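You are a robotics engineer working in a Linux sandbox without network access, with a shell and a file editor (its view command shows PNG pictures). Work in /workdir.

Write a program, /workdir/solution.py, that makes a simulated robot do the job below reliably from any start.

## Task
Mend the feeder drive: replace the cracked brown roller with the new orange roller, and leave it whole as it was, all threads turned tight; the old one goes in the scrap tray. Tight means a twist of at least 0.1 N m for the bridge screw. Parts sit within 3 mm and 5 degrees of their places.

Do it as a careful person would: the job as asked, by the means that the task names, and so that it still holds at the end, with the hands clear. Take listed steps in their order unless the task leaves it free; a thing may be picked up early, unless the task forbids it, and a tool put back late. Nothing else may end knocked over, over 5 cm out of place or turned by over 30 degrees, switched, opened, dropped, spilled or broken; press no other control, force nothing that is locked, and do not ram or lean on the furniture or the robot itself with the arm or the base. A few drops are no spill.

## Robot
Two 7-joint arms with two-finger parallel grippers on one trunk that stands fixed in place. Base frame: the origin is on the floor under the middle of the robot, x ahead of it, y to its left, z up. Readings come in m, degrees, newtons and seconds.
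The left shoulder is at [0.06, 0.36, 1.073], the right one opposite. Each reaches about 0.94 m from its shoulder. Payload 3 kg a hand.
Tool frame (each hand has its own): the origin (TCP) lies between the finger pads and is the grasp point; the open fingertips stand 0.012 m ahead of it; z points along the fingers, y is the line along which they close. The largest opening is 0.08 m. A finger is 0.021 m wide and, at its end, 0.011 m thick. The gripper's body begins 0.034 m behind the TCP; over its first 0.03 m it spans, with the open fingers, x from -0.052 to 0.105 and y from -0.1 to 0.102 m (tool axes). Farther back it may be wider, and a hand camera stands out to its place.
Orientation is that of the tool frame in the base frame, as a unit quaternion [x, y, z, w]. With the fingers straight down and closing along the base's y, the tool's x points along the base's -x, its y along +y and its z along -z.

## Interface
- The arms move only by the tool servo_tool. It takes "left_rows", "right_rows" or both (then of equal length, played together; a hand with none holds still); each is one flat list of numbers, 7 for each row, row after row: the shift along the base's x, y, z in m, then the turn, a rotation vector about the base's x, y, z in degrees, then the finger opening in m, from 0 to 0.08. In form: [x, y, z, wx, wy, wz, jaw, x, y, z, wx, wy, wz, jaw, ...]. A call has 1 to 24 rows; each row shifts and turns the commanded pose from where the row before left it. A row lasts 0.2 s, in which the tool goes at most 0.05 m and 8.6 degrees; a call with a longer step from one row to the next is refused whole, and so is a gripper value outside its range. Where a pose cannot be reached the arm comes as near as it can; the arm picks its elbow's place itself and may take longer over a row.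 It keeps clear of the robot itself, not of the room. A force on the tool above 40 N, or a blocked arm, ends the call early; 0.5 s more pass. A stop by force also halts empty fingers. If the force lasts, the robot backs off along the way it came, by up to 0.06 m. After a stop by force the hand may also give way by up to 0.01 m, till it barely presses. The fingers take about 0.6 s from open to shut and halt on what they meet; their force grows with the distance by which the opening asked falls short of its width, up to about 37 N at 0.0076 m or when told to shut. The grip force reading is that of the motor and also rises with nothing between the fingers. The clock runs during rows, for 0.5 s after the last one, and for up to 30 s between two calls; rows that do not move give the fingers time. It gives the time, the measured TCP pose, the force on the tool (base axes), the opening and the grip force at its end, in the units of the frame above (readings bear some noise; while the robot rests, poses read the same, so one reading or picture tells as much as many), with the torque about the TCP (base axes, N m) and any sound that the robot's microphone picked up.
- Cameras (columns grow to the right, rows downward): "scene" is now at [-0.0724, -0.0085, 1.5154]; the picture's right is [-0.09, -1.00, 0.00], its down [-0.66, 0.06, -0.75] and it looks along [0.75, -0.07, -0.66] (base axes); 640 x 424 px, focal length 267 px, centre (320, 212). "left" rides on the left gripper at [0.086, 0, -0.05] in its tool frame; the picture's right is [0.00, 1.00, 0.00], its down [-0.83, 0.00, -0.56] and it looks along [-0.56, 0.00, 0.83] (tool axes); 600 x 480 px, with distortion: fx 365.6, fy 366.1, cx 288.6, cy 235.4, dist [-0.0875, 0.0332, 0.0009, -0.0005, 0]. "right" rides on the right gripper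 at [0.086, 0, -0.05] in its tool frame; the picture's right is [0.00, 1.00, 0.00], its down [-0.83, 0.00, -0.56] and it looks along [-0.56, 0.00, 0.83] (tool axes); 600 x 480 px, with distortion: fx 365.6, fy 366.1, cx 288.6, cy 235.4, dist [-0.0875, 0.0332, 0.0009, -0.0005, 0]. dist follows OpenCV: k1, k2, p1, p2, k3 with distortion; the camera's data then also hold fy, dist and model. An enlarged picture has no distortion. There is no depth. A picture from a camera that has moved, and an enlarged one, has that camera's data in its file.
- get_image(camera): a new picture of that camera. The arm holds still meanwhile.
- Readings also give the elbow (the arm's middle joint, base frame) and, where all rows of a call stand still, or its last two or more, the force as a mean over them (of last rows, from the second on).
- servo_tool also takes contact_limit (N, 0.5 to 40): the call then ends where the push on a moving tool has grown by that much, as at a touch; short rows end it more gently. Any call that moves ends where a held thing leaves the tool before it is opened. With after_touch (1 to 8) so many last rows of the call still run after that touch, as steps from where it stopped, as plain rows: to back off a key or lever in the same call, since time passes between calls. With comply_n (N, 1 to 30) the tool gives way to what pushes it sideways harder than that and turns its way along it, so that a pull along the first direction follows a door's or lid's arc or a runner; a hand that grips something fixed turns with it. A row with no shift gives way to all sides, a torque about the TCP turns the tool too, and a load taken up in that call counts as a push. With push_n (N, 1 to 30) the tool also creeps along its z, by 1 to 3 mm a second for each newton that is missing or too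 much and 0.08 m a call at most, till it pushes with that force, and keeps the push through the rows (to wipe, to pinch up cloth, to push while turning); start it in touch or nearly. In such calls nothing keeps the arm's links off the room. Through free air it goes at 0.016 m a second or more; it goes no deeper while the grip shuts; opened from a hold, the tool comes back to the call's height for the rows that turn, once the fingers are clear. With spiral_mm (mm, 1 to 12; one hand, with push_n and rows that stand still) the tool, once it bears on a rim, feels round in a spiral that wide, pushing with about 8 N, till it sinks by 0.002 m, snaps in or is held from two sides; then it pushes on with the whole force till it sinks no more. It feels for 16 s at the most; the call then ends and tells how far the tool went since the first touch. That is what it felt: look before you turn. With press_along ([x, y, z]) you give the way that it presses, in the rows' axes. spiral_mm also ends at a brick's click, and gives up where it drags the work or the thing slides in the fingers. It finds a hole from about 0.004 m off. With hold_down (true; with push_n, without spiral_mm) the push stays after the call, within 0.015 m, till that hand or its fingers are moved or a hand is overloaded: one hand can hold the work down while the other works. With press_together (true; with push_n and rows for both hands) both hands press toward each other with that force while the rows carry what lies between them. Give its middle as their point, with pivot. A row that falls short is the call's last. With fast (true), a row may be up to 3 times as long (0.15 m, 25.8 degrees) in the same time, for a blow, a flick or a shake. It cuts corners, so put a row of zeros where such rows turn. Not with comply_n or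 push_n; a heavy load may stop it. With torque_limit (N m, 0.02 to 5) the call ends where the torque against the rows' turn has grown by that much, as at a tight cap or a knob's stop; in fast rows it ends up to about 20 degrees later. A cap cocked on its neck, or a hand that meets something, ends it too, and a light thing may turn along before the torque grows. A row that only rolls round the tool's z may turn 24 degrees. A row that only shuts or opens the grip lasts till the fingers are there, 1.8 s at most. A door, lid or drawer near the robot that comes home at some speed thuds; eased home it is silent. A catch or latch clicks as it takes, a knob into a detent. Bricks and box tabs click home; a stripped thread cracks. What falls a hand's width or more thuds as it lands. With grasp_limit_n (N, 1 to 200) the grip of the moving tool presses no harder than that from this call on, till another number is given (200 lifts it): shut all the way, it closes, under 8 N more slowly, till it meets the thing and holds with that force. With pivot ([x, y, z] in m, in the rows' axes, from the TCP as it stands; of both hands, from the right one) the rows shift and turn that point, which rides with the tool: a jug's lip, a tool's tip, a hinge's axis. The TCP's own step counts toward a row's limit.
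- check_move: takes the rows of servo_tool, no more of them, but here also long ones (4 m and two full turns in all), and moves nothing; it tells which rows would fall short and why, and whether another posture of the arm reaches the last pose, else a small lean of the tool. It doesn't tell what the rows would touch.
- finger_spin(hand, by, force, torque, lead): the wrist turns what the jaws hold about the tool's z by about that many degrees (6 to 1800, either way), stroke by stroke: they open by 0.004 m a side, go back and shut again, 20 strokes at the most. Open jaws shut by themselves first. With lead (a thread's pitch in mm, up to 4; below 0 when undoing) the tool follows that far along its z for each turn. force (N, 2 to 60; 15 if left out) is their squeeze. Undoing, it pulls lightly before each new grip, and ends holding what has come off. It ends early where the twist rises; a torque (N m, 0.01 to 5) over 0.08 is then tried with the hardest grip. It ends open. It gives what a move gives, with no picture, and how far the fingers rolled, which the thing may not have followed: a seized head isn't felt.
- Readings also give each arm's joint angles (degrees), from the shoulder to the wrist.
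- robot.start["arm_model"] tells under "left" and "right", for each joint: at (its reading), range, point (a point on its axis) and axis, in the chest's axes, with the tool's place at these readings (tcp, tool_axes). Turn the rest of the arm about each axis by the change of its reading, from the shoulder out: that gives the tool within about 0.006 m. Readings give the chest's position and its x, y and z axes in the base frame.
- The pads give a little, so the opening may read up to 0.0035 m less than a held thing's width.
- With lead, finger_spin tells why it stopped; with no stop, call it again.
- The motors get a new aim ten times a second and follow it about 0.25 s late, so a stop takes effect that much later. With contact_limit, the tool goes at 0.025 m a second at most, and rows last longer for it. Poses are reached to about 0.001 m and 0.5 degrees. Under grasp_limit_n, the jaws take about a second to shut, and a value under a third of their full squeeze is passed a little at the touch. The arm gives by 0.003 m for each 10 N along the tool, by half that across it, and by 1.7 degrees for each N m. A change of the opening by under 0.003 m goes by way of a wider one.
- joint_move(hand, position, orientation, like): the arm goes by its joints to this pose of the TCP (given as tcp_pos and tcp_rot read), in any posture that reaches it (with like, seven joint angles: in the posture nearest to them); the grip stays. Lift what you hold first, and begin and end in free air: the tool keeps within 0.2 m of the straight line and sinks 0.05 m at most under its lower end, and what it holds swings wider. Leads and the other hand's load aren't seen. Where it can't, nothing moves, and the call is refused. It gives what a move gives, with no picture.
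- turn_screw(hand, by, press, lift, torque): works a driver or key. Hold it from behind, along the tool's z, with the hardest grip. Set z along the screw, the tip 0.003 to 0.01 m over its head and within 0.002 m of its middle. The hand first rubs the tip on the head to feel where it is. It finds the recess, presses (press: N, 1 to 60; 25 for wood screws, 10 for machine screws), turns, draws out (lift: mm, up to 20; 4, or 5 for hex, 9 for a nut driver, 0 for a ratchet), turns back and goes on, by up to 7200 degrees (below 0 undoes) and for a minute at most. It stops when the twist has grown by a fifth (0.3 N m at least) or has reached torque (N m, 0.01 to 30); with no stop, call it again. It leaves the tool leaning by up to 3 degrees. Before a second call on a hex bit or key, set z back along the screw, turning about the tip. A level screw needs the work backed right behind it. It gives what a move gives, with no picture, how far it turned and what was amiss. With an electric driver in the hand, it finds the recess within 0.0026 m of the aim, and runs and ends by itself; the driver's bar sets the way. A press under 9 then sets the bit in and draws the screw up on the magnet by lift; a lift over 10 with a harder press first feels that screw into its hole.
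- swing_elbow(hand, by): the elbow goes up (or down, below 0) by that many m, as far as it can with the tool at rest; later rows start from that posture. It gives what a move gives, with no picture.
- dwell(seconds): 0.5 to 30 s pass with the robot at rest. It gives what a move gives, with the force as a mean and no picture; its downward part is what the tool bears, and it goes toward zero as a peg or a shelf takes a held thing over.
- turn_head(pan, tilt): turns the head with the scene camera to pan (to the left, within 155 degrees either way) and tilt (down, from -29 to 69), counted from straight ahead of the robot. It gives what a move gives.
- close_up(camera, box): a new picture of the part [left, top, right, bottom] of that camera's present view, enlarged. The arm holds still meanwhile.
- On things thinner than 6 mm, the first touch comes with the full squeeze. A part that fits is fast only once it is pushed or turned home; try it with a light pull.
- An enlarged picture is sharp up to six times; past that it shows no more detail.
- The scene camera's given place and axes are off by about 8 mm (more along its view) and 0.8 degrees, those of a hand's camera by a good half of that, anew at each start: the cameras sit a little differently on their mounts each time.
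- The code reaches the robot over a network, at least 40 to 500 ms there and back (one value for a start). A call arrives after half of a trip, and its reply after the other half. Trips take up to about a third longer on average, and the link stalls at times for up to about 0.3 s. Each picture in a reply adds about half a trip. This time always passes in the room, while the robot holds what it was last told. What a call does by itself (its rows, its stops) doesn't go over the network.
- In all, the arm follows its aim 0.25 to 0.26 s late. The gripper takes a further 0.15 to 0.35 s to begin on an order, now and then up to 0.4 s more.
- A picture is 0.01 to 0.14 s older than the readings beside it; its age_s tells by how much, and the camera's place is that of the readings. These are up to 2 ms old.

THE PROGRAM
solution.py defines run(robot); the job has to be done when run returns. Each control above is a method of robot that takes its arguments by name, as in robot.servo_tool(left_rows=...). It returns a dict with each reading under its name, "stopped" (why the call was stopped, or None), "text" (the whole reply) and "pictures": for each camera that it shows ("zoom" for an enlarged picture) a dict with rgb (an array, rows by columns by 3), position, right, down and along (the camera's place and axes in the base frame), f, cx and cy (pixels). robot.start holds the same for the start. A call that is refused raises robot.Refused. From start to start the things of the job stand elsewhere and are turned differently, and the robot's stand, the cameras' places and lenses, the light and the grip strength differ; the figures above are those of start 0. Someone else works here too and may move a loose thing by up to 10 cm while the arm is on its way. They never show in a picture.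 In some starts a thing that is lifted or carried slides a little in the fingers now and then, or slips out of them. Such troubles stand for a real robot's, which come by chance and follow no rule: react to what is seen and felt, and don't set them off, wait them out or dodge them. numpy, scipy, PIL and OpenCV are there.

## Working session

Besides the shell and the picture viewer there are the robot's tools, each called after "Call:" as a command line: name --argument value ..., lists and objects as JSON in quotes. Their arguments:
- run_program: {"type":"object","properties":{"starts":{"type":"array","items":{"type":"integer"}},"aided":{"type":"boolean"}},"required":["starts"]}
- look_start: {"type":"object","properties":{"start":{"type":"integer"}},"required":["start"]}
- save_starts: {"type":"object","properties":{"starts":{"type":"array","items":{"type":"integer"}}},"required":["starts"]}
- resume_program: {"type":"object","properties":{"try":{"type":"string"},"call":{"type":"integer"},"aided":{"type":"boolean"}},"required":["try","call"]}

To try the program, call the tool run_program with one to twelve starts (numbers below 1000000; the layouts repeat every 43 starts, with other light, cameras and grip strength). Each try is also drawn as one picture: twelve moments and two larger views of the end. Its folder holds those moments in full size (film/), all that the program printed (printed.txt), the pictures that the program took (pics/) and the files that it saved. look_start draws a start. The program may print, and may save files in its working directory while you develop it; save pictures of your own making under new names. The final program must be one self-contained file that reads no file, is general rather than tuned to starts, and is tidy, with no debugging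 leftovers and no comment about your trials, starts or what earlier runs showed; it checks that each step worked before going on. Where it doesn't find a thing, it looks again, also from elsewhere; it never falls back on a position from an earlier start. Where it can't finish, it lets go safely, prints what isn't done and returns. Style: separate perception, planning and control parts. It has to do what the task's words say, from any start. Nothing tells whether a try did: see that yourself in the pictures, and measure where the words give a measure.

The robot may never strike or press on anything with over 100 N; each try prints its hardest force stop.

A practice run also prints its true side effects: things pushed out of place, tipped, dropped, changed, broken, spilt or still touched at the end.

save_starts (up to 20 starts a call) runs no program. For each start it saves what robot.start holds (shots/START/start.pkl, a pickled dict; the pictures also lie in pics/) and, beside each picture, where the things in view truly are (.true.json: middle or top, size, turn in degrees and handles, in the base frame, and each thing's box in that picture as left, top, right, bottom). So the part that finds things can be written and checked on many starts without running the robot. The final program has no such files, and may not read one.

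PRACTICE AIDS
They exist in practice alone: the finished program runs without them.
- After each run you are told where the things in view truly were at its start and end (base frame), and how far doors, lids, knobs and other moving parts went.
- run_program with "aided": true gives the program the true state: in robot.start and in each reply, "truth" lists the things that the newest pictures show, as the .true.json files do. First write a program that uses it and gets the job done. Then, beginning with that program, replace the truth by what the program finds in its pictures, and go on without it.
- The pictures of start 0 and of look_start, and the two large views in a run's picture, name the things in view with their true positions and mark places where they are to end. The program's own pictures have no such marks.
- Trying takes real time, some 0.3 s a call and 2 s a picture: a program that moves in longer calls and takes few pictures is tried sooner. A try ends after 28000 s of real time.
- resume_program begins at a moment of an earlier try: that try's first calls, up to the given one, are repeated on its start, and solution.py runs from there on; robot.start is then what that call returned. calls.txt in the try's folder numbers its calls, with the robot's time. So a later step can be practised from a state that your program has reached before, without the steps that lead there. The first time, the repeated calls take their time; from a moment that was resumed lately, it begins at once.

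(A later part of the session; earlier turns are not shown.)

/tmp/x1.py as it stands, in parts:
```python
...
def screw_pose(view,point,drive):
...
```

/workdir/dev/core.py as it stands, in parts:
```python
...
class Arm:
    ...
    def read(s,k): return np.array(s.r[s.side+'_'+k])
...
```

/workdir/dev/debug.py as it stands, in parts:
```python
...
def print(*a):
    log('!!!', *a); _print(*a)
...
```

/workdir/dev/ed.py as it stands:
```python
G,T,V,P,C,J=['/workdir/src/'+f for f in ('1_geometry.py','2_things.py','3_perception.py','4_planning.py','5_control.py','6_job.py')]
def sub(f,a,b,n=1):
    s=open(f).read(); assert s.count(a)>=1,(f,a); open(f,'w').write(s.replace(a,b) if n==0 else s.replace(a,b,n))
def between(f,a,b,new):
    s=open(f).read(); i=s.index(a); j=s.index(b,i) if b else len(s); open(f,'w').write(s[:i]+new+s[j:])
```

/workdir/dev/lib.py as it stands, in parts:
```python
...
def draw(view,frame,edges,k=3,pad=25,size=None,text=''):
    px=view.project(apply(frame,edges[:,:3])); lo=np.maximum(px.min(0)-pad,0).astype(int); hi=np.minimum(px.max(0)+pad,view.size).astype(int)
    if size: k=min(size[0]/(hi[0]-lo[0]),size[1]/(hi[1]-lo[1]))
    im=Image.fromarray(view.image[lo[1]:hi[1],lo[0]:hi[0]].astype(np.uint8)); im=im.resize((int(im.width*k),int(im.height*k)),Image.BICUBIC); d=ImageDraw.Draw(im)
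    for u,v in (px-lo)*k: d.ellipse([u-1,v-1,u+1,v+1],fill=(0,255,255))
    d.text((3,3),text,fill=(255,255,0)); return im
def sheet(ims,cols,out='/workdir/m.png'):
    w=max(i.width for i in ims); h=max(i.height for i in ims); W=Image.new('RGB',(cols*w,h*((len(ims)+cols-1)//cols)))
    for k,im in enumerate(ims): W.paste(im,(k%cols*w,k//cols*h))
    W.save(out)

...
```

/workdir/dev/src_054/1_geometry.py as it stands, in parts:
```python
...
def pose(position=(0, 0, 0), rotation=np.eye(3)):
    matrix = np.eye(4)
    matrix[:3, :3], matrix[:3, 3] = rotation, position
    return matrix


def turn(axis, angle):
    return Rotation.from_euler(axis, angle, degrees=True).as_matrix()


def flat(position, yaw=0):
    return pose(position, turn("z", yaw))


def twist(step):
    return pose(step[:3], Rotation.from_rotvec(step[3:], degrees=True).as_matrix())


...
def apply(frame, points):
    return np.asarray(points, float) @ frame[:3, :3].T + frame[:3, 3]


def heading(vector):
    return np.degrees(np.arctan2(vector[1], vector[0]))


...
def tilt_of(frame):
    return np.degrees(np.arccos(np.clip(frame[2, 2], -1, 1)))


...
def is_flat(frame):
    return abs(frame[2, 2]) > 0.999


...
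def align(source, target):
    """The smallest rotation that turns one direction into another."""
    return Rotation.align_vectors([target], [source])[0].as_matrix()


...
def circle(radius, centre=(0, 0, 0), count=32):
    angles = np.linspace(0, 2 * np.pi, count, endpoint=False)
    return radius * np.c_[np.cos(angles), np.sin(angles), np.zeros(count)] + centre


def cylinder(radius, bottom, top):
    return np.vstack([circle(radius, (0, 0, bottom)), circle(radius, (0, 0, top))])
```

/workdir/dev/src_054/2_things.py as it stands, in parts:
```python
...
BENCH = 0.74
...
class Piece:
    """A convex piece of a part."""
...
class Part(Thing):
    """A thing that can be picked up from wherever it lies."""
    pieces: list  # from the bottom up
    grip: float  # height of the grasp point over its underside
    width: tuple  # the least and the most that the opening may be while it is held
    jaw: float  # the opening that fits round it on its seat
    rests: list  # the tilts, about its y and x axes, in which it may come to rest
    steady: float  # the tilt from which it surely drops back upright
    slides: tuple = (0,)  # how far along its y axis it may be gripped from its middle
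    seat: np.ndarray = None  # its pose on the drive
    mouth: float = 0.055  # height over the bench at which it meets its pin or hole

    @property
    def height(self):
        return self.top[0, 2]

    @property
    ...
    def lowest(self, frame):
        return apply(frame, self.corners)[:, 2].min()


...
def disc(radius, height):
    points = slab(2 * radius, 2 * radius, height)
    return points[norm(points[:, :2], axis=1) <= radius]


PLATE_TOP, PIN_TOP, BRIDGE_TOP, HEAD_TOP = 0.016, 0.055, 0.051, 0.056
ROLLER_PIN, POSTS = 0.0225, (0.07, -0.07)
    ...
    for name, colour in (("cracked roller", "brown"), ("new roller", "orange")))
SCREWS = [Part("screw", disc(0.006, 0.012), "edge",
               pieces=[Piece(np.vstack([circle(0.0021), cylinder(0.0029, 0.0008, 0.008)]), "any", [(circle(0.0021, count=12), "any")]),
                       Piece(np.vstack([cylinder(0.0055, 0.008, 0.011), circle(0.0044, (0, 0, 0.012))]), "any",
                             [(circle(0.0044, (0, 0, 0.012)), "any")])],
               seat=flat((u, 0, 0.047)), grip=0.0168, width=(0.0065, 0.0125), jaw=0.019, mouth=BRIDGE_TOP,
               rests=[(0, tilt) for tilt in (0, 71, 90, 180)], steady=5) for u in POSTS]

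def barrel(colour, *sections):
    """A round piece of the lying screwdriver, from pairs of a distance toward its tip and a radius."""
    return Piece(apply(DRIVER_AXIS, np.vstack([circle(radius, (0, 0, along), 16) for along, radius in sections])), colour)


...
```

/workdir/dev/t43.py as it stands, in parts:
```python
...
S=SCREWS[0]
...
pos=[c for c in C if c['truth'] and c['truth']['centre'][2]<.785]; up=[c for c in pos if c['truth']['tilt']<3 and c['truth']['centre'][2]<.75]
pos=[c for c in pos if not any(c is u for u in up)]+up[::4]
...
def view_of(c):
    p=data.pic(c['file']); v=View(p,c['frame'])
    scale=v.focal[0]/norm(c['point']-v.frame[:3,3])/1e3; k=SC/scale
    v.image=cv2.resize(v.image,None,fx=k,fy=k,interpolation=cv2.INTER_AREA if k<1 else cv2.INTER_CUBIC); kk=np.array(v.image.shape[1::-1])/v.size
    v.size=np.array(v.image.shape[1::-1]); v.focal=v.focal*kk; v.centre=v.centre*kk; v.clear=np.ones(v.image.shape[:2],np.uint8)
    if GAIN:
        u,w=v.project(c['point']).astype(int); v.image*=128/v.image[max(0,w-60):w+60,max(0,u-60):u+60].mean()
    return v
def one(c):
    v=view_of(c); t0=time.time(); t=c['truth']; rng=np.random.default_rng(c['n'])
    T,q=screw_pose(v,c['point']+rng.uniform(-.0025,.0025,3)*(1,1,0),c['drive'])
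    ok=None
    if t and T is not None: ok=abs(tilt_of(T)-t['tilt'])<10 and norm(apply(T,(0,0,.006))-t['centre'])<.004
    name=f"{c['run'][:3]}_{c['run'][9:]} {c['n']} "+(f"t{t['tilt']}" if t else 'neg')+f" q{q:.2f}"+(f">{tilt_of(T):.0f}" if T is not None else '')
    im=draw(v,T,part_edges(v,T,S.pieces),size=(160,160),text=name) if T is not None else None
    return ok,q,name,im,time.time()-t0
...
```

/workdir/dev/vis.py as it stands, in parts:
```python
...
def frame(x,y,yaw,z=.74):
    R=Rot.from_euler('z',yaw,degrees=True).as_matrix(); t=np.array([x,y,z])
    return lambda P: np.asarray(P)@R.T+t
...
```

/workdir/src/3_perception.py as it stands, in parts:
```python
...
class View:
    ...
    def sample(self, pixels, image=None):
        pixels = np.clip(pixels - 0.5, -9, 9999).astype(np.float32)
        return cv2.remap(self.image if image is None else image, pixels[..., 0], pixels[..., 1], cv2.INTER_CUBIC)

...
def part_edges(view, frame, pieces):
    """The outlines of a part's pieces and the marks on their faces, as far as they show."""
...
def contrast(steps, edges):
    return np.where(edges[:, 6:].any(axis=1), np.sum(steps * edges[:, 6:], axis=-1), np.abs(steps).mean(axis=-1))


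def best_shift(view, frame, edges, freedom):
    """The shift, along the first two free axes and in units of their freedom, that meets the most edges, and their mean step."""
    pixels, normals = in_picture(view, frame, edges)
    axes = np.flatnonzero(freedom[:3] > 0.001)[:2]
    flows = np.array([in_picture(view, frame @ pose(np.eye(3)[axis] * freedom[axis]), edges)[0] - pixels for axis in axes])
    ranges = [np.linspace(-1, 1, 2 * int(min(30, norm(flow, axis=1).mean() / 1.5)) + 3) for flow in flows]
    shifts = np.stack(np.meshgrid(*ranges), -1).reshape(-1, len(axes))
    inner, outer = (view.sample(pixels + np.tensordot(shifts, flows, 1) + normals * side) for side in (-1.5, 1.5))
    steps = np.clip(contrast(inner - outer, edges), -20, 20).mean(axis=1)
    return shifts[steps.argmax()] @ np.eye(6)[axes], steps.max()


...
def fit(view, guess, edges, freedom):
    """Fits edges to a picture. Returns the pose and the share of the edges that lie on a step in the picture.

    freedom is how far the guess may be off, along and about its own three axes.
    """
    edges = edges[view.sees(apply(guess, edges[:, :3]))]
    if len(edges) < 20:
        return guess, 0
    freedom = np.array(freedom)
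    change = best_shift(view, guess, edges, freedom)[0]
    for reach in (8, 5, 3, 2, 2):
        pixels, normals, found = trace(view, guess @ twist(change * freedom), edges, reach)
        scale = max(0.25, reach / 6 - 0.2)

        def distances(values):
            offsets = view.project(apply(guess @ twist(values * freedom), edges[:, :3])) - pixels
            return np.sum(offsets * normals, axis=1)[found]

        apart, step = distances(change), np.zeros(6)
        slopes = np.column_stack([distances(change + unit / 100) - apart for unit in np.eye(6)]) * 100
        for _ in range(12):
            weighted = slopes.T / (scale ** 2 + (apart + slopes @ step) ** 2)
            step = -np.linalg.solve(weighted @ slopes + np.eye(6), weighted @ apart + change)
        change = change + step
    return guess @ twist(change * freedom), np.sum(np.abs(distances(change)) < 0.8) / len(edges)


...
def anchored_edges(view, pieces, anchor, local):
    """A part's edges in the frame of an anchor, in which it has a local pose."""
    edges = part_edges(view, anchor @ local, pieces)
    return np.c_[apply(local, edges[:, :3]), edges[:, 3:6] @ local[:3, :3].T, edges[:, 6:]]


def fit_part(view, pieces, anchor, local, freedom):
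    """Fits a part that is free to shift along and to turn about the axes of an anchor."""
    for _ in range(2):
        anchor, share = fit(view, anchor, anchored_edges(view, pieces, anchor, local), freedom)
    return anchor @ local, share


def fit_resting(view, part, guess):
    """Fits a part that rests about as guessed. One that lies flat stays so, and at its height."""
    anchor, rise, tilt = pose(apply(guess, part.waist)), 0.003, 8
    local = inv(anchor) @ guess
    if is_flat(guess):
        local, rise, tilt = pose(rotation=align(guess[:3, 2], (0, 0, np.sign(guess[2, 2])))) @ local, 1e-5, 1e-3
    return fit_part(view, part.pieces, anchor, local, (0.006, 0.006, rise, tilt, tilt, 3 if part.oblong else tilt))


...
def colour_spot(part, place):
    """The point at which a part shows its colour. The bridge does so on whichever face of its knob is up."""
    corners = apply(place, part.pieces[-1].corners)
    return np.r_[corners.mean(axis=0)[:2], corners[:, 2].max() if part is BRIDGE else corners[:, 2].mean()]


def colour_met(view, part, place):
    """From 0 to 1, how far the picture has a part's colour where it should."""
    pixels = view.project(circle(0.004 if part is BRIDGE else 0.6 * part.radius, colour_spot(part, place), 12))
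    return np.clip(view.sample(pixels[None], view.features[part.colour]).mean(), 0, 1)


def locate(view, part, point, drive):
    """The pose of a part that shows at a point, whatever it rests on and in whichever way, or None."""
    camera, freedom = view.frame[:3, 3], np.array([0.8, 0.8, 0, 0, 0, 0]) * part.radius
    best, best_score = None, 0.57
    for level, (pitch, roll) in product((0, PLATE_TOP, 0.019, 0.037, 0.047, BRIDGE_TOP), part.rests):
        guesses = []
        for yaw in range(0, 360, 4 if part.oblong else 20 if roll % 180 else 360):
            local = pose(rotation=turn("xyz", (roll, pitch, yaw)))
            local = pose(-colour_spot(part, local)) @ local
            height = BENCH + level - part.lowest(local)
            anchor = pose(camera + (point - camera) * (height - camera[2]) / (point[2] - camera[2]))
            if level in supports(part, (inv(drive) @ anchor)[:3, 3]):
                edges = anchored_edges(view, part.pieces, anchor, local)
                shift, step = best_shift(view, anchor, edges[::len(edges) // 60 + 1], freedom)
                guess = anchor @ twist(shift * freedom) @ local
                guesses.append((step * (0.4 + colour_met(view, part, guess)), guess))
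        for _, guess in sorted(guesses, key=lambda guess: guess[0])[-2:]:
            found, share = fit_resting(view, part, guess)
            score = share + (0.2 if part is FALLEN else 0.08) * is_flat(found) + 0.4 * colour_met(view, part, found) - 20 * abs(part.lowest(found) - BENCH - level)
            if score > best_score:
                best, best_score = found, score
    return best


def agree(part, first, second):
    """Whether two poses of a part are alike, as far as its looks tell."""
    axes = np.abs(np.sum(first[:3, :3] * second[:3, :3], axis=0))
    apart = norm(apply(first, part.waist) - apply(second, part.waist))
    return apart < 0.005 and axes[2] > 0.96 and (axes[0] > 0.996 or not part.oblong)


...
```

View /workdir/m.png

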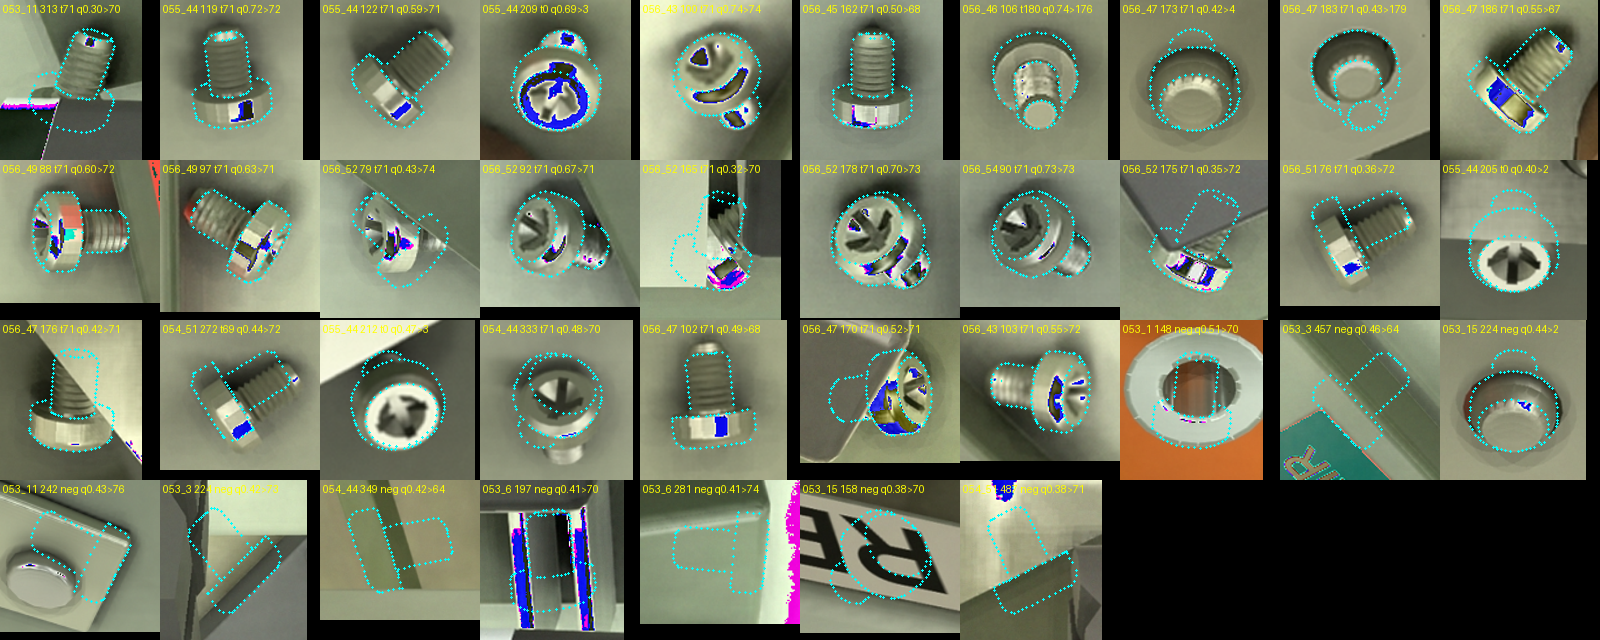

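```bash
cd /workdir; python3 - <<'E'
import pickle
C=pickle.load(open('/workdir/dev/screws.pkl','rb'))
print([c['truth'] for c in C if c['truth']][0])
print([c['truth'] for c in C if c['truth'] and c['truth']['tilt']==71][0])
E
cat > dev/t44.py <<'E'
src=open('/workdir/dev/t43.py').read().split('def one')[0]; exec(src)
def model(L,rs,rt,ch,rh,hh,rtop,cz):
    z0=.008-L
    return [Piece(np.vstack([circle(rt,(0,0,z0)), cylinder(rs, z0+ch, 0.008)]), "any", [(circle(rt,(0,0,0),count=12), "any")][:0]),
            Piece(np.vstack([cylinder(rh, 0.008, .008+hh-cz), circle(rtop, (0, 0, .008+hh))]), "any", [(circle(rtop, (0, 0, .008+hh)), "any")])]
def prep(c):
    v=view_of(c); T,q=screw_pose(v,c['point'],c['drive']); return (v,T) if q>.5 and abs(tilt_of(T)-c['truth']['tilt'])<10 and norm(c['point']-v.frame[:3,3])<.17 else None
with Pool() as p: D=[d for d in p.map(prep,pos[::2]) if d]
print(len(D))
def ev(x):
    P=model(*x); qs=[]
    for v,T in D:
        a=pose(apply(T,(0,0,.007))); qs.append(fit_part(v,P,a,inv(a)@T,(.001,.001,.002,1,1,4))[1])
    return np.mean(qs)
x=np.array([8,2.9,2.1,.8,5.5,4,4.4,1])*1e-3
for it in range(2):
  for i in range(8):
    ds=np.array([-.3,-.15,0,.15,.3]) if i or it else np.array([0,.4,.8,1.2,1.6])
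    xs=[x+np.eye(8)[i]*d*1e-3 for d in ds]
    with Pool() as p: r=p.map(ev,xs)
    x=xs[np.argmax(r)]; print(i,np.round(r,3),x*1e3)
E
SC=6 X=/tmp/x1.py OMP_NUM_THREADS=1 python3 dev/t44.py
```

```text
{'name': 'bridge screw', 'centre': [0.644, -0.259, 0.746], 'size': [0.011, 0.011, 0.013], 'yaw': -111.0, 'tilt': 0, 'foot_top_z': [0.74, 0.753]}
{'name': 'bridge screw', 'centre': [0.677, -0.178, 0.761], 'size': [0.011, 0.011, 0.013], 'yaw': -9.0, 'tilt': 71, 'foot_top_z': [0.753, 0.77]}
36
0 [0.722 0.734 0.725 0.676 0.664] [8.4 2.9 2.1 0.8 5.5 4.  4.4 1. ]
1 [0.667 0.704 0.734 0.717 0.655] [8.4 2.9 2.1 0.8 5.5 4.  4.4 1. ]
2 [0.741 0.734 0.734 0.738 0.743] [8.4 2.9 2.4 0.8 5.5 4.  4.4 1. ]
3 [0.73  0.73  0.743 0.727 0.722] [8.4 2.9 2.4 0.8 5.5 4.  4.4 1. ]
4 [0.591 0.732 0.743 0.661 0.577] [8.4 2.9 2.4 0.8 5.5 4.  4.4 1. ]
5 [0.692 0.721 0.743 0.736 0.698] [8.4 2.9 2.4 0.8 5.5 4.  4.4 1. ]
6 [0.604 0.657 0.743 0.731 0.639] [8.4 2.9 2.4 0.8 5.5 4.  4.4 1. ]
7 [0.678 0.712 0.743 0.754 0.754] [8.4 2.9 2.4 0.8 5.5 4.  4.4 1.3]
0 [0.745 0.754 0.754 0.749 0.747] [8.4 2.9 2.4 0.8 5.5 4.  4.4 1.3]
1 [0.687 0.721 0.754 0.724 0.681] [8.4 2.9 2.4 0.8 5.5 4.  4.4 1.3]
2 [0.751 0.753 0.754 0.736 0.727] [8.4 2.9 2.4 0.8 5.5 4.  4.4 1.3]
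3 [0.754 0.758 0.754 0.749 0.743] [8.4  2.9  2.4  0.65 5.5  4.   4.4  1.3 ]
4 [0.553 0.708 0.758 0.692 0.587] [8.4  2.9  2.4  0.65 5.5  4.   4.4  1.3 ]
5 [0.693 0.73  0.758 0.759 0.738] [8.4  2.9  2.4  0.65 5.5  4.15 4.4  1.3 ]
6 [0.607 0.668 0.759 0.737 0.64 ] [8.4  2.9  2.4  0.65 5.5  4.15 4.4  1.3 ]
7 [0.728 0.759 0.759 0.75  0.746] [8.4  2.9  2.4  0.65 5.5  4.15 4.4  1.15]
```

```bash
cd /workdir; cat > /tmp/p.py <<'E'
exec(open('/workdir/dev/ed.py').read())
between(T,'SCREWS = [Part(','def barrel','''SCREWS = [Part("screw", disc(0.006, 0.0128), "edge",
               pieces=[Piece(np.vstack([circle(0.0022), cylinder(0.0029, 0.0008, 0.0087)]), "any", [(circle(0.0022, count=12), "any")]),
                       Piece(np.vstack([cylinder(0.0055, 0.0087, 0.0117), circle(0.0044, (0, 0, 0.0128))]), "any",
                             [(circle(0.0044, (0, 0, 0.0128)), "any")])],
               seat=flat((u, 0, 0.0465)), grip=0.0173, width=(0.0065, 0.0135), jaw=0.019, mouth=BRIDGE_TOP,
               rests=[(0, tilt) for tilt in (0, 71, 180)], steady=8, wobble=0.5, proof=0.5) for u in POSTS]


''')
sub(T,'''    slides: tuple = (0,)''','''    wobble: float = 8  # how far it may be tilted from the nearest of its rests
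    proof: float = 0  # the share of its edges that must show, where no colour gives it away
    slides: tuple = (0,)''')
sub(V,'''    anchor, rise, tilt = pose(apply(guess, part.waist)), 0.003, 8
    local = inv(anchor) @ guess
    if is_flat(guess):
        local, rise, tilt = pose(rotation=align(guess[:3, 2], (0, 0, np.sign(guess[2, 2])))) @ local, 1e-5, 1e-3
    return fit_part(view, part.pieces, anchor, local, (0.006, 0.006, rise, tilt, tilt, 3 if part.oblong else tilt))
''','''    anchor, tilt = pose(apply(guess, part.waist)), part.wobble
    local = inv(anchor) @ guess
    if is_flat(guess):
        local, tilt = pose(rotation=align(guess[:3, 2], (0, 0, np.sign(guess[2, 2])))) @ local, 1e-3
    return fit_part(view, part.pieces, anchor, local, (0.006, 0.006, 4e-4 * tilt, tilt, tilt, 3 if part.oblong else 8))
''')
sub(V,'4 if part.oblong else 20 if roll % 180 else 360','4 if part.oblong else 12 if roll % 180 else 360')
sub(V,'key=lambda guess: guess[0])[-2:]','key=lambda guess: guess[0])[-4:]')
sub(V,'            if score > best_score:','            if score > best_score and share > part.proof:')
E
python3 /tmp/p.py; grep -n "def between" -A8 dev/ed.py; cat > /tmp/x2.py <<'E'
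import dataclasses
S.proof=0.0
def screw_pose(view,point,drive):
    T=locate(view,S,point,drive)
    return T,(0 if T is None else fit_resting(view,S,T)[1])
E
sed -i 's/im=draw(v,T/v.image=np.clip(v.image,0,255); im=draw(v,T/; s/(0,0,.006))-t/(0,0,.0064))-t/' dev/t43.py
for g in 0 1; do GAIN=$g SC=5 X=/tmp/x2.py OMP_NUM_THREADS=1 python3 dev/t43.py; done
```

```text
4:def between(f,a,b,new):
5-    s=open(f).read(); i=s.index(a); j=s.index(b,i) if b else len(s); open(f,'w').write(s[:i]+new+s[j:])
pos 115 right 94 pct [0.25 0.37 0.42 0.52 0.62] wrong [0.   0.16 0.22 0.24 0.24 0.25 0.25 0.26 0.29 0.29 0.3  0.3  0.31 0.31 0.33 0.38 0.38 0.38 0.41 0.45 0.47] neg top [0.35 0.36 0.36 0.36 0.37 0.39 0.41 0.41] t 1.1
pos 115 right 86 pct [0.21 0.43 0.5  0.57 0.65] wrong [0.16 0.22 0.23 0.24 0.25 0.25 0.26 0.26 0.28 0.28 0.28 0.28 0.28 0.29 0.3  0.31 0.31 0.32 0.34 0.35 0.35 0.36 0.36 0.36 0.37 0.38 0.38 0.44 0.45] neg top [0.34 0.34 0.34 0.35 0.39 0.4  0.41 0.41] t 1.1
```

View /workdir/m.png

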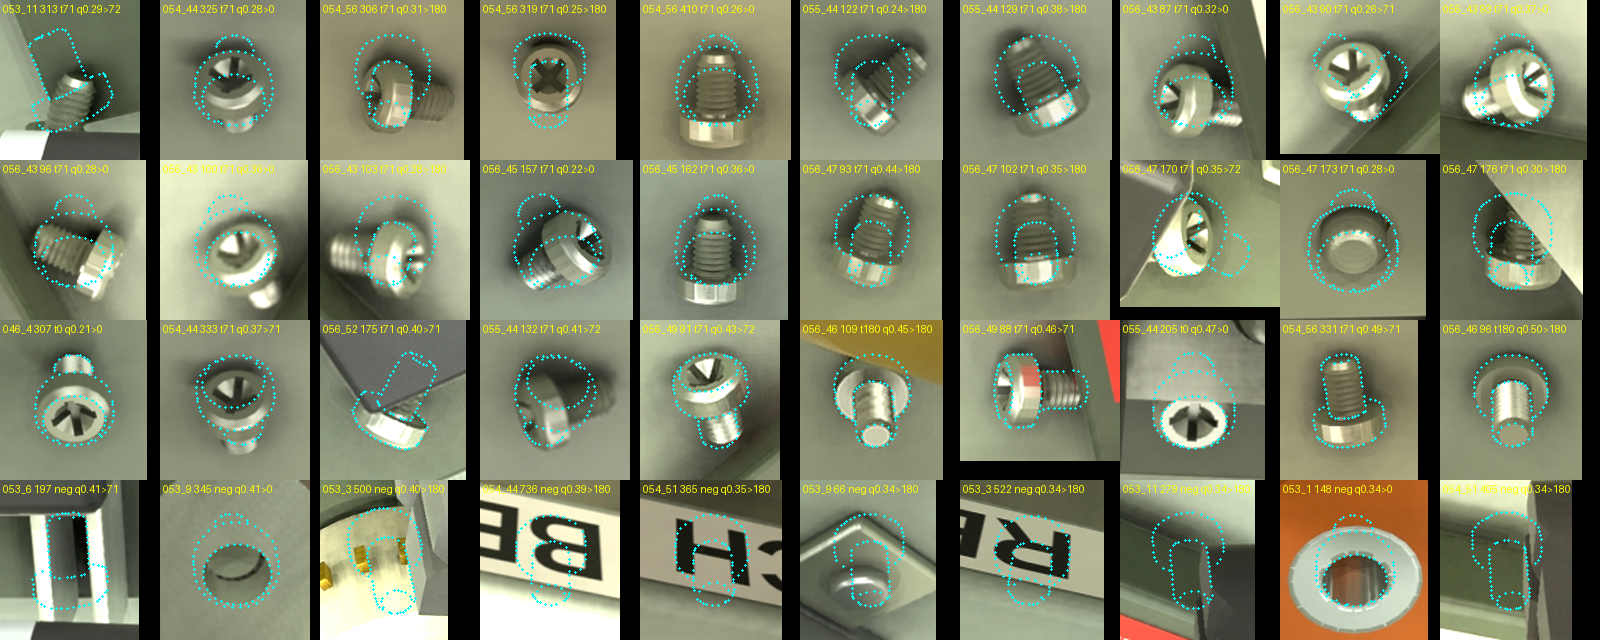

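```bash
cd /workdir; cat > /tmp/p.py <<'E'
exec(open('/workdir/dev/ed.py').read())
sub(V,"    corners = apply(place, part.pieces[-1].corners)\n","    corners = apply(place, part.corners if part in SCREWS else part.pieces[-1].corners)\n")
E
python3 /tmp/p.py
for g in 0 1; do GAIN=$g SC=5 X=/tmp/x2.py OMP_NUM_THREADS=1 python3 dev/t43.py; done
cat /tmp/x2.py > /tmp/x3.py; cat >> /tmp/x3.py <<'E'
import inspect
s=open('/workdir/src/3_perception.py').read(); s=s[s.index('def locate'):s.index('def agree')]
for a,b in eval(os.environ.get('R','[]')):
    assert a in s,a
    s=s.replace(a,b)
exec(s)
E
R="[('edges[::len(edges) // 60 + 1]','edges')]" GAIN=1 SC=5 X=/tmp/x3.py OMP_NUM_THREADS=1 python3 dev/t43.py
R="[('[-4:]','[-8:]')]" GAIN=1 SC=5 X=/tmp/x3.py OMP_NUM_THREADS=1 python3 dev/t43.py
```

```text
pos 115 right 99 pct [0.28 0.39 0.44 0.54 0.62] wrong [0.   0.   0.18 0.22 0.24 0.24 0.27 0.27 0.31 0.35 0.36 0.38 0.39 0.41 0.47 0.51] neg top [0.29 0.3  0.3  0.33 0.38 0.39 0.41 0.42] t 1.1
pos 115 right 98 pct [0.33 0.42 0.48 0.56 0.63] wrong [0.22 0.25 0.25 0.25 0.27 0.27 0.28 0.36 0.36 0.38 0.38 0.39 0.39 0.42 0.43 0.45 0.48] neg top [0.3  0.31 0.34 0.35 0.37 0.4  0.41 0.42] t 1.2
pos 115 right 97 pct [0.33 0.45 0.48 0.56 0.63] wrong [0.23 0.25 0.25 0.28 0.3  0.31 0.31 0.31 0.35 0.35 0.38 0.38 0.39 0.41 0.41 0.42 0.45 0.48] neg top [0.36 0.36 0.4  0.41 0.41 0.42 0.44 0.52] t 1.6
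Still running in the background as job /tmp/bash_jobs.1000/5426769571fd (pid 11874).
```

```bash
cd /workdir; sleep 45; cat /tmp/bash_jobs.1000/5426769571fd/stdout | tail -1; cat > dev/t45.py <<'E'
src=open('/workdir/dev/t43.py').read().split('def one')[0]; exec(src)
def prep(c):
    v=view_of(c); T,q=screw_pose(v,c['point'],c['drive'])
    if not(q>.5 and abs(tilt_of(T)-c['truth']['tilt'])<10): return
    a=pose(apply(T,(0,0,.007))); out=[]
    L=inv(a)@T
    lev=BENCH+(PLATE_TOP if c['truth']['centre'][2]>.755 else 0); cam=v.frame[:3,3]; dz=lev-S.lowest(T); a0=pose(a[:3,3]+(a[:3,3]-cam)*dz/(a[2,3]-cam[2]))
    for rise,tilt in ((1e-5,1e-3),(1e-5,2),(.002,1e-3),(.002,2)):
        F,q=fit_part(v,S.pieces,a0,L,(.003,.003,rise,tilt,tilt,6)); out.append(q)
    return c['run'],c['n'],c['truth']['tilt'],round(norm(a[:3,3]-cam)*1e3),round((S.lowest(F)-lev)*1e3,1),round(tilt_of(F)),np.round(out,2)
with Pool() as p: D=[d for d in p.map(prep,pos[::2]) if d]
for d in D[::2]: print(*d)
print(np.mean([d[-1] for d in D],0))
E
SC=5 X=/tmp/x1.py OMP_NUM_THREADS=1 python3 dev/t45.py
```

```text
pos 115 right 100 pct [0.33 0.43 0.48 0.55 0.63] wrong [0.25 0.25 0.25 0.27 0.27 0.28 0.36 0.38 0.38 0.41 0.42 0.43 0.45 0.48 0.48] neg top [0.3  0.31 0.34 0.35 0.37 0.4  0.41 0.42] t 1.4
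042_start12 202 180 153 -2.4 179 [0.57 0.62 0.7  0.7 ]
053_start3 148 0 134 -1.0 0 [0.86 0.85 0.84 0.84]
054_start56 311 71 157 -4.4 73 [0.6  0.65 0.68 0.74]
054_start56 410 71 146 -4.9 68 [0.43 0.51 0.67 0.72]
055_start44 125 71 143 -3.8 71 [0.64 0.67 0.59 0.73]
055_start44 199 0 144 -1.0 0 [0.79 0.82 0.83 0.83]
056_start43 96 71 141 -1.6 74 [0.57 0.56 0.67 0.61]
056_start43 167 0 141 -0.3 1 [0.83 0.83 0.83 0.83]
056_start43 180 0 298 -2.1 1 [0.74 0.71 0.8  0.81]
056_start45 190 0 152 -1.2 0 [0.8  0.8  0.84 0.84]
056_start46 96 180 140 -2.7 178 [0.5  0.51 0.63 0.61]
056_start46 109 180 315 -5.6 178 [0.52 0.54 0.64 0.6 ]
056_start47 105 71 356 -7.3 71 [0.72 0.73 0.74 0.76]
056_start47 186 71 287 -5.3 66 [0.56 0.49 0.58 0.47]
056_start49 97 71 248 -6.9 71 [0.65 0.69 0.65 0.68]
056_start52 85 71 146 -4.5 70 [0.47 0.58 0.91 0.89]
056_start52 171 71 151 -2.4 71 [0.64 0.61 0.84 0.84]
056_start54 80 71 146 -3.8 71 [0.49 0.59 0.86 0.89]
056_start54 93 71 328 -6.3 70 [0.55 0.55 0.72 0.73]
056_start54 163 0 147 -2.1 0 [0.55 0.58 0.68 0.68]
042_start2 79 0 145 -1.8 0 [0.65 0.63 0.79 0.79]
046_start2 303 0 147 -2.6 0 [0.56 0.57 0.68 0.67]
054_start50 278 0 151 -1.6 0 [0.75 0.76 0.81 0.81]
056_start45 164 0 140 -2.9 0 [0.58 0.49 0.7  0.7 ]
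[0.6183 0.6283 0.7331 0.7379]
```

```bash
cd /workdir; cat > dev/t44.py <<'E'
src=open('/workdir/dev/t43.py').read().split('def one')[0]; exec(src)
def model(L,rs,rt,ch,rh,hh,rtop,cz):
    return [Piece(np.vstack([circle(rt), cylinder(rs, ch, L)]), "any", [(circle(rt,count=12), "any")]),
            Piece(np.vstack([cylinder(rh, L, L+hh-cz), circle(rtop, (0, 0, L+hh))]), "any", [(circle(rtop, (0, 0, L+hh)), "any")])]
def prep(c):
    v=view_of(c); T,q=screw_pose(v,c['point'],c['drive']); lev=BENCH+(PLATE_TOP if c['truth']['centre'][2]>.755 else 0)
    if q>.55 and abs(tilt_of(T)-c['truth']['tilt'])<10 and norm(c['point']-v.frame[:3,3])<.17:
        R=turn('xz',(round(c['truth']['tilt']),heading(T[:,2])+90)); return v,apply(T,(0,0,.0087)),R,lev
with Pool() as p: D=[d for d in p.map(prep,pos) if d]
print(len(D))
def ev(x):
    P=model(*x); qs=[]; cs=np.vstack([p.corners for p in P])
    for v,p,R,lev in D:
        L=pose(rotation=R)@pose((0,0,-x[0])); cam=v.frame[:3,3]; h=lev-apply(L,cs)[:,2].min(); a=pose(cam+(p-cam)*(h-cam[2])/(p[2]-cam[2]))
        qs.append(fit_part(v,P,a,L,(.001,.001,3e-4,.3,.3,4))[1])
    return np.mean(qs)
x=np.array([8.4,2.85,2.2,.7,5.4,4,4.3,1.1])*1e-3
for it in range(2):
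  for i in range(8):
    ds=np.array([-.2,-.1,0,.1,.2])*(2 if i in (0,2,3) else 1)
    xs=[x+np.eye(8)[i]*d*1e-3 for d in ds]
    with Pool() as p: r=p.map(ev,xs)
    x=xs[np.argmax(r)]; print(i,np.round(r,3),x*1e3)
E
SC=5 X=/tmp/x1.py OMP_NUM_THREADS=1 python3 dev/t44.py
```

```text
70multiprocessing.pool.RemoteTraceback: 
"""
Traceback (most recent call last):
  File "/workdir/dev/t44.py", line 15, in ev
    qs.append(fit_part(v,P,a,L,(.001,.001,3e-4,.3,.3,4))[1])
              ~~~~~~~~^^^^^^^^^^^^^^^^^^^^^^^^^^^^^^^^^^
  File "/workdir/src/3_perception.py", line 311, in fit_part
    anchor, share = fit(view, anchor, anchored_edges(view, pieces, anchor, local), freedom)
                    ~~~^^^^^^^^^^^^^^^^^^^^^^^^^^^^^^^^^^^^^^^^^^^^^^^^^^^^^^^^^^^^^^^^^^^^
  File "/workdir/src/3_perception.py", line 267, in fit
    change = best_shift(view, guess, edges, freedom)[0]
             ~~~~~~~~~~^^^^^^^^^^^^^^^^^^^^^^^^^^^^^
  File "/workdir/src/3_perception.py", line 239, in best_shift
    shifts = np.stack(np.meshgrid(*ranges), -1).reshape(-1, len(axes))
             ~~~~~~~~^^^^^^^^^^^^^^^^^^^^^^^^^^
ValueError: need at least one array to stack
"""

The above exception was the direct cause of the following exception:

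Traceback (most recent call last):
  File "/workdir/dev/t44.py", line 22, in <module>
    with Pool() as p: r=p.map(ev,xs)
                        ~~~~~^^^^^^^
ValueError: need at least one array to stack
```

```bash
cd /workdir; sed -i 's/(.001,.001,3e-4,.3,.3,4)/(.002,.002,3e-4,.3,.3,4)/' dev/t44.py; SC=5 X=/tmp/x1.py OMP_NUM_THREADS=1 python3 dev/t44.py
```

```text
70
0 [0.732 0.747 0.748 0.731 0.721] [8.4  2.85 2.2  0.7  5.4  4.   4.3  1.1 ]
1 [0.708 0.741 0.748 0.736 0.697] [8.4  2.85 2.2  0.7  5.4  4.   4.3  1.1 ]
2 [0.751 0.756 0.748 0.741 0.719] [8.4  2.85 2.   0.7  5.4  4.   4.3  1.1 ]
3 [0.709 0.732 0.756 0.758 0.748] [8.4  2.85 2.   0.9  5.4  4.   4.3  1.1 ]
4 [0.708 0.766 0.758 0.694 0.557] [8.4  2.85 2.   0.9  5.3  4.   4.3  1.1 ]
5 [0.735 0.762 0.766 0.759 0.748] [8.4  2.85 2.   0.9  5.3  4.   4.3  1.1 ]
6 [0.654 0.731 0.766 0.754 0.66 ] [8.4  2.85 2.   0.9  5.3  4.   4.3  1.1 ]
7 [0.75  0.759 0.766 0.765 0.756] [8.4  2.85 2.   0.9  5.3  4.   4.3  1.1 ]
0 [0.718 0.76  0.766 0.763 0.746] [8.4  2.85 2.   0.9  5.3  4.   4.3  1.1 ]
1 [0.715 0.753 0.766 0.752 0.717] [8.4  2.85 2.   0.9  5.3  4.   4.3  1.1 ]
2 [0.756 0.762 0.766 0.756 0.734] [8.4  2.85 2.   0.9  5.3  4.   4.3  1.1 ]
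3 [0.726 0.756 0.766 0.768 0.75 ] [8.4  2.85 2.   1.1  5.3  4.   4.3  1.1 ]
4 [0.598 0.717 0.768 0.748 0.667] [8.4  2.85 2.   1.1  5.3  4.   4.3  1.1 ]
5 [0.725 0.755 0.768 0.764 0.755] [8.4  2.85 2.   1.1  5.3  4.   4.3  1.1 ]
6 [0.647 0.72  0.768 0.753 0.67 ] [8.4  2.85 2.   1.1  5.3  4.   4.3  1.1 ]
7 [0.754 0.765 0.768 0.764 0.753] [8.4  2.85 2.   1.1  5.3  4.   4.3  1.1 ]
```

```bash
cd /workdir; cat > /tmp/p.py <<'E'
exec(open('/workdir/dev/ed.py').read())
between(T,'SCREWS = [Part(','def barrel','''SCREWS = [Part("screw", disc(0.006, 0.0124), "edge",
               pieces=[Piece(np.vstack([circle(0.002), cylinder(0.00285, 0.001, 0.0084)]), "any", [(circle(0.002, count=12), "any")]),
                       Piece(np.vstack([cylinder(0.00535, 0.0084, 0.0113), circle(0.0043, (0, 0, 0.0124))]), "any",
                             [(circle(0.0043, (0, 0, 0.0124)), "any")])],
               seat=flat((u, 0, 0.047)), grip=0.0168, width=(0.0065, 0.0135), jaw=0.019, mouth=BRIDGE_TOP,
               rests=[(0, tilt) for tilt in (0, 71, 180)], steady=8, wobble=1, proof=0.5) for u in POSTS]


''')
E
python3 /tmp/p.py; sed -i 's/(0,0,.0064))-t/(0,0,.0062))-t/' dev/t43.py
for g in 0 1; do GAIN=$g SC=5 X=/tmp/x2.py OMP_NUM_THREADS=1 python3 dev/t43.py; done
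```

```text
pos 115 right 100 pct [0.2  0.38 0.42 0.56 0.65] wrong [0.   0.14 0.19 0.19 0.24 0.29 0.29 0.3  0.31 0.31 0.34 0.36 0.37 0.38 0.39] neg top [0.33 0.34 0.34 0.34 0.35 0.37 0.41 0.42] t 1.0
pos 115 right 94 pct [0.29 0.38 0.52 0.6  0.67] wrong [0.   0.24 0.24 0.24 0.25 0.25 0.26 0.27 0.29 0.31 0.33 0.33 0.33 0.34 0.34 0.34 0.38 0.38 0.4  0.41 0.52] neg top [0.37 0.38 0.38 0.41 0.42 0.42 0.42 0.49] t 1.2
```

View /workdir/m.png

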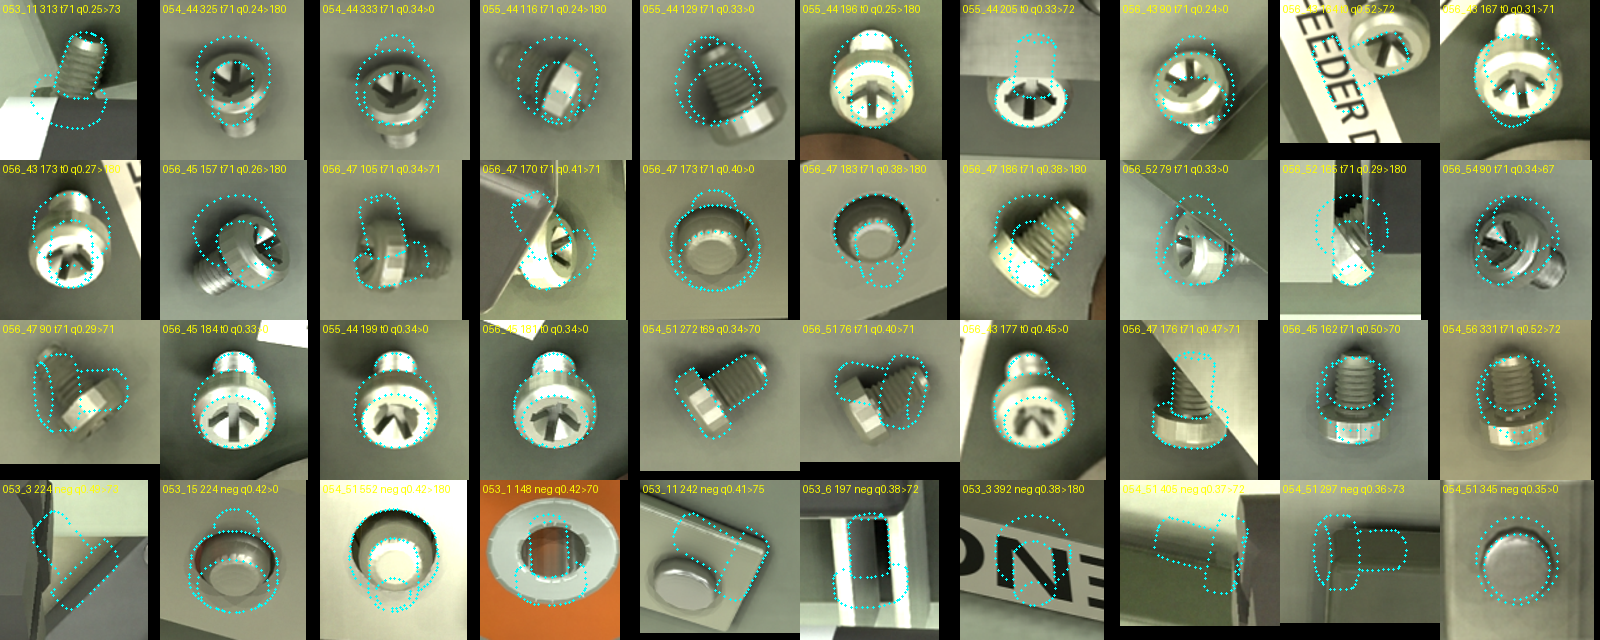

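```bash
cd /workdir; cat > /tmp/x3.py <<'E'
S.proof=0.0
def screw_pose(view,point,drive):
    T=locate(view,S,point,drive)
    return T,(0 if T is None else fit_resting(view,S,T)[1])
s=open('/workdir/src/3_perception.py').read(); s=s[s.index('def best_shift'):s.index('def agree')]
OPT=dict(
 along=("steps = np.clip(contrast(inner - outer, edges), -20, 20).mean(axis=1)","l, r = (view.sample(pixels + np.tensordot(shifts, flows, 1) + normals[:, ::-1] * (side, -side)) for side in (-1.5, 1.5)); steps = (np.clip(contrast(inner - outer, edges) - np.abs(l - r).mean(axis=-1), -CL, CL)).mean(axis=1)"),
 along2=("steps = np.clip(contrast(inner - outer, edges), -20, 20).mean(axis=1)","l, r = (view.sample(pixels + np.tensordot(shifts, flows, 1) + normals[:, ::-1] * (side, -side)) for side in (-1.5, 1.5)); steps = (np.clip(contrast(inner - outer, edges) - 2*np.abs(l - r).mean(axis=-1), 0, CL)).mean(axis=1)"),
 reach=("(8, 5, 3, 2, 2)","(3, 2, 2)"),
 full=('edges[::len(edges) // 60 + 1]','edges'),
 nocol=('0.4 * colour_met(view, part, found)','0.3'),
 nocol2=('step * (0.4 + colour_met(view, part, guess))','step'),
)
CL=float(os.environ.get('CL',20))
for k in os.environ.get('R','').split():
    a,b=OPT[k]; assert a in s,a
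    s=s.replace(a,b)
exec(s)
E
sed -i 's/\[::5\]/[::10]/' dev/t43.py
for o in "reach" "along2" "along2 reach" "along2 reach nocol nocol2"; do echo $o; CL=10 R="$o" GAIN=0 SC=5 X=/tmp/x3.py OMP_NUM_THREADS=1 python3 dev/t43.py; done
```

```text
reach
pos 115 right 98 pct [0.22 0.42 0.45 0.57 0.66] wrong [0.   0.   0.21 0.21 0.21 0.23 0.27 0.29 0.32 0.32 0.33 0.34 0.35 0.35 0.37 0.38 0.41] neg top [0.25 0.26 0.27 0.31 0.32 0.33 0.42 0.43] t 1.1
along2
pos 115 right 104 pct [0.11 0.4  0.48 0.56 0.66] wrong [0.   0.22 0.24 0.28 0.33 0.34 0.35 0.39 0.39 0.4  0.54] neg top [0.31 0.31 0.32 0.33 0.34 0.36 0.39 0.42] t 1.6
along2 reach
pos 115 right 97 pct [0.16 0.41 0.47 0.58 0.67] wrong [0.   0.2  0.21 0.23 0.24 0.24 0.25 0.25 0.27 0.28 0.28 0.33 0.35 0.35 0.37 0.37 0.38 0.4 ] neg top [0.26 0.26 0.3  0.31 0.31 0.41 0.43 0.51] t 1.6
along2 reach nocol nocol2
pos 115 right 102 pct [0.16 0.39 0.42 0.55 0.67] wrong [0.13 0.25 0.28 0.31 0.35 0.35 0.36 0.36 0.38 0.38 0.4  0.47 0.57] neg top [0.31 0.31 0.33 0.37 0.39 0.41 0.43 0.51] t 1.5
```

```bash
cd /workdir; cat > dev/t46.py <<'E'
src=open('/workdir/dev/t43.py').read().split('def one')[0]; exec(src)
ims=[]
for c in pos:
    if (c['run'][:3],c['run'][9:],c['n']) not in [('056','43',167),('056','43',173),('055','44',196),('056','45',157),('056','54',90),('054','44',325),('055','44',116),('055','44',129)]: continue
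    v=view_of(c); t=c['truth']; cam=v.frame[:3,3]; lev=BENCH+(PLATE_TOP if t['centre'][2]>.755 else 0)
    res=[]
    for yaw in range(0,360,12 if t['tilt'] else 360):
        L=pose(rotation=turn('xz',(t['tilt'],yaw))); L=pose(-colour_spot(S,L))@L; h=lev-S.lowest(L); a=pose(cam+(c['point']-cam)*(h-cam[2])/(c['point'][2]-cam[2]))
        E=anchored_edges(v,S.pieces,a,L); fr=np.array([.0048,.0048,0,0,0,0]); sh,st=best_shift(v,a,E,fr); g=a@twist(sh*fr)@L
        T,q=fit_resting(v,S,g); res.append((st,q,yaw,sh[:2],g,T))
    res.sort(key=lambda r:-r[0])
    print(c['run'],c['n'],[(round(float(r[0]),1),round(float(r[1]),2),r[2],r[3].round(1).tolist()) for r in res[:4]],'best q',max((round(float(r[1]),2),r[2],round(float(r[0]),1)) for r in res))
    v.image=np.clip(v.image,0,255); g=res[0][4]; ims.append(draw(v,g,part_edges(v,g,S.pieces),size=(200,200)))
sheet(ims,8)
E
CL=10 R="along2" GAIN=0 SC=5 X=/tmp/x3.py python3 dev/t46.py
```

```text
054_start44 325 [(5.3, 0.42, 288, [-0.5, -0.3]), (5.0, 0.31, 300, [-0.5, -0.2]), (4.8, 0.33, 276, [-0.5, -0.5]), (4.6, 0.35, 264, [-0.4, -0.6])] best q (0.42, 288, 5.3)
055_start44 116 [(4.5, 0.53, 108, [0.1, 0.0]), (3.8, 0.36, 120, [-0.1, 0.3]), (3.6, 0.5, 96, [0.1, 0.2]), (3.6, 0.25, 252, [-0.3, 0.1])] best q (0.53, 108, 4.5)
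055_start44 129 [(5.6, 0.71, 108, [0.1, 0.0]), (4.7, 0.66, 96, [0.1, 0.0]), (4.6, 0.39, 288, [0.0, 0.0]), (4.4, 0.3, 120, [-0.1, 0.1])] best q (0.71, 108, 5.6)
055_start44 196 [(8.5, 0.48, 0, [-0.1, 0.0])] best q (0.48, 0, 8.5)
056_start43 167 [(8.0, 0.4, 0, [0.4, -0.1])] best q (0.4, 0, 8.0)
056_start43 173 [(7.8, 0.31, 0, [0.0, 0.2])] best q (0.31, 0, 7.8)
056_start45 157 [(6.2, 0.79, 252, [-0.3, -0.1]), (5.5, 0.8, 240, [-0.5, -0.5]), (3.9, 0.8, 264, [-0.2, 0.0]), (3.8, 0.39, 336, [-0.8, -0.1])] best q (0.8, 264, 3.9)
056_start54 90 [(5.1, 0.73, 312, [-0.6, -0.1]), (5.1, 0.77, 300, [-0.5, -0.2]), (4.7, 0.75, 324, [-0.8, -0.2]), (4.5, 0.31, 132, [-0.6, -0.4])] best q (0.77, 300, 5.1)
```

View /workdir/m.png

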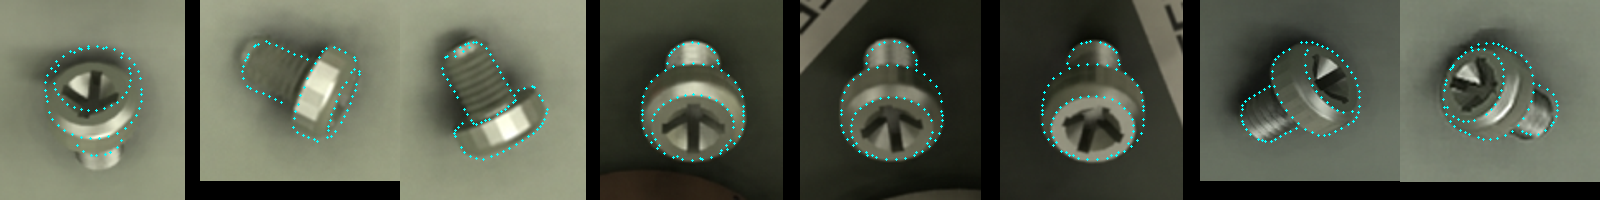

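```bash
cd /workdir; python3 - <<'E'
s=open('/tmp/x3.py').read()
s=s.replace("OPT=dict(","""OPT=dict(
 slide=("    return fit_part(view, part.pieces, anchor, local, (0.006, 0.006, 4e-4 * tilt, tilt, tilt, 3 if part.oblong else 8))",
 '''    found, share = fit_part(view, part.pieces, anchor, local, (FR, FR, 0.003, tilt, tilt, 3 if part.oblong else 8))
    ray = apply(found, part.waist) - view.frame[:3, 3]
    return pose(ray * (part.lowest(guess) - part.lowest(found)) / ray[2]) @ found, share'''),""")
s=s.replace("CL=float","FR=float(os.environ.get('FR',.006)); CL=float")
open('/tmp/x3.py','w').write(s)
E
for o in "along2 slide" "along2 slide nocol nocol2"; do echo $o; CL=10 R="$o" GAIN=0 SC=5 X=/tmp/x3.py OMP_NUM_THREADS=1 python3 dev/t43.py; done; CL=10 R="along2 nocol nocol2" GAIN=0 SC=3.5 X=/tmp/x3.py OMP_NUM_THREADS=1 python3 dev/t43.py
```

```text
along2 slide
pos 115 right 98 pct [0.31 0.42 0.55 0.64 0.71] wrong [0.14 0.25 0.26 0.32 0.34 0.35 0.38 0.38 0.4  0.43 0.47 0.69 0.71 0.73 0.74 0.79 0.82] neg top [0.36 0.37 0.37 0.38 0.39 0.42 0.45 0.56] t 1.7
along2 slide nocol nocol2
pos 115 right 96 pct [0.34 0.41 0.58 0.65 0.71] wrong [0.14 0.27 0.32 0.32 0.34 0.34 0.34 0.34 0.38 0.4  0.42 0.42 0.43 0.46 0.47 0.67 0.73 0.74 0.79] neg top [0.37 0.37 0.38 0.39 0.42 0.44 0.45 0.56] t 1.7
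pos 115 right 102 pct [0.29 0.44 0.52 0.63 0.71] wrong [0.17 0.29 0.33 0.34 0.35 0.38 0.38 0.4  0.41 0.41 0.45 0.45 0.52] neg top [0.39 0.39 0.42 0.44 0.47 0.47 0.49 0.59] t 0.9
```

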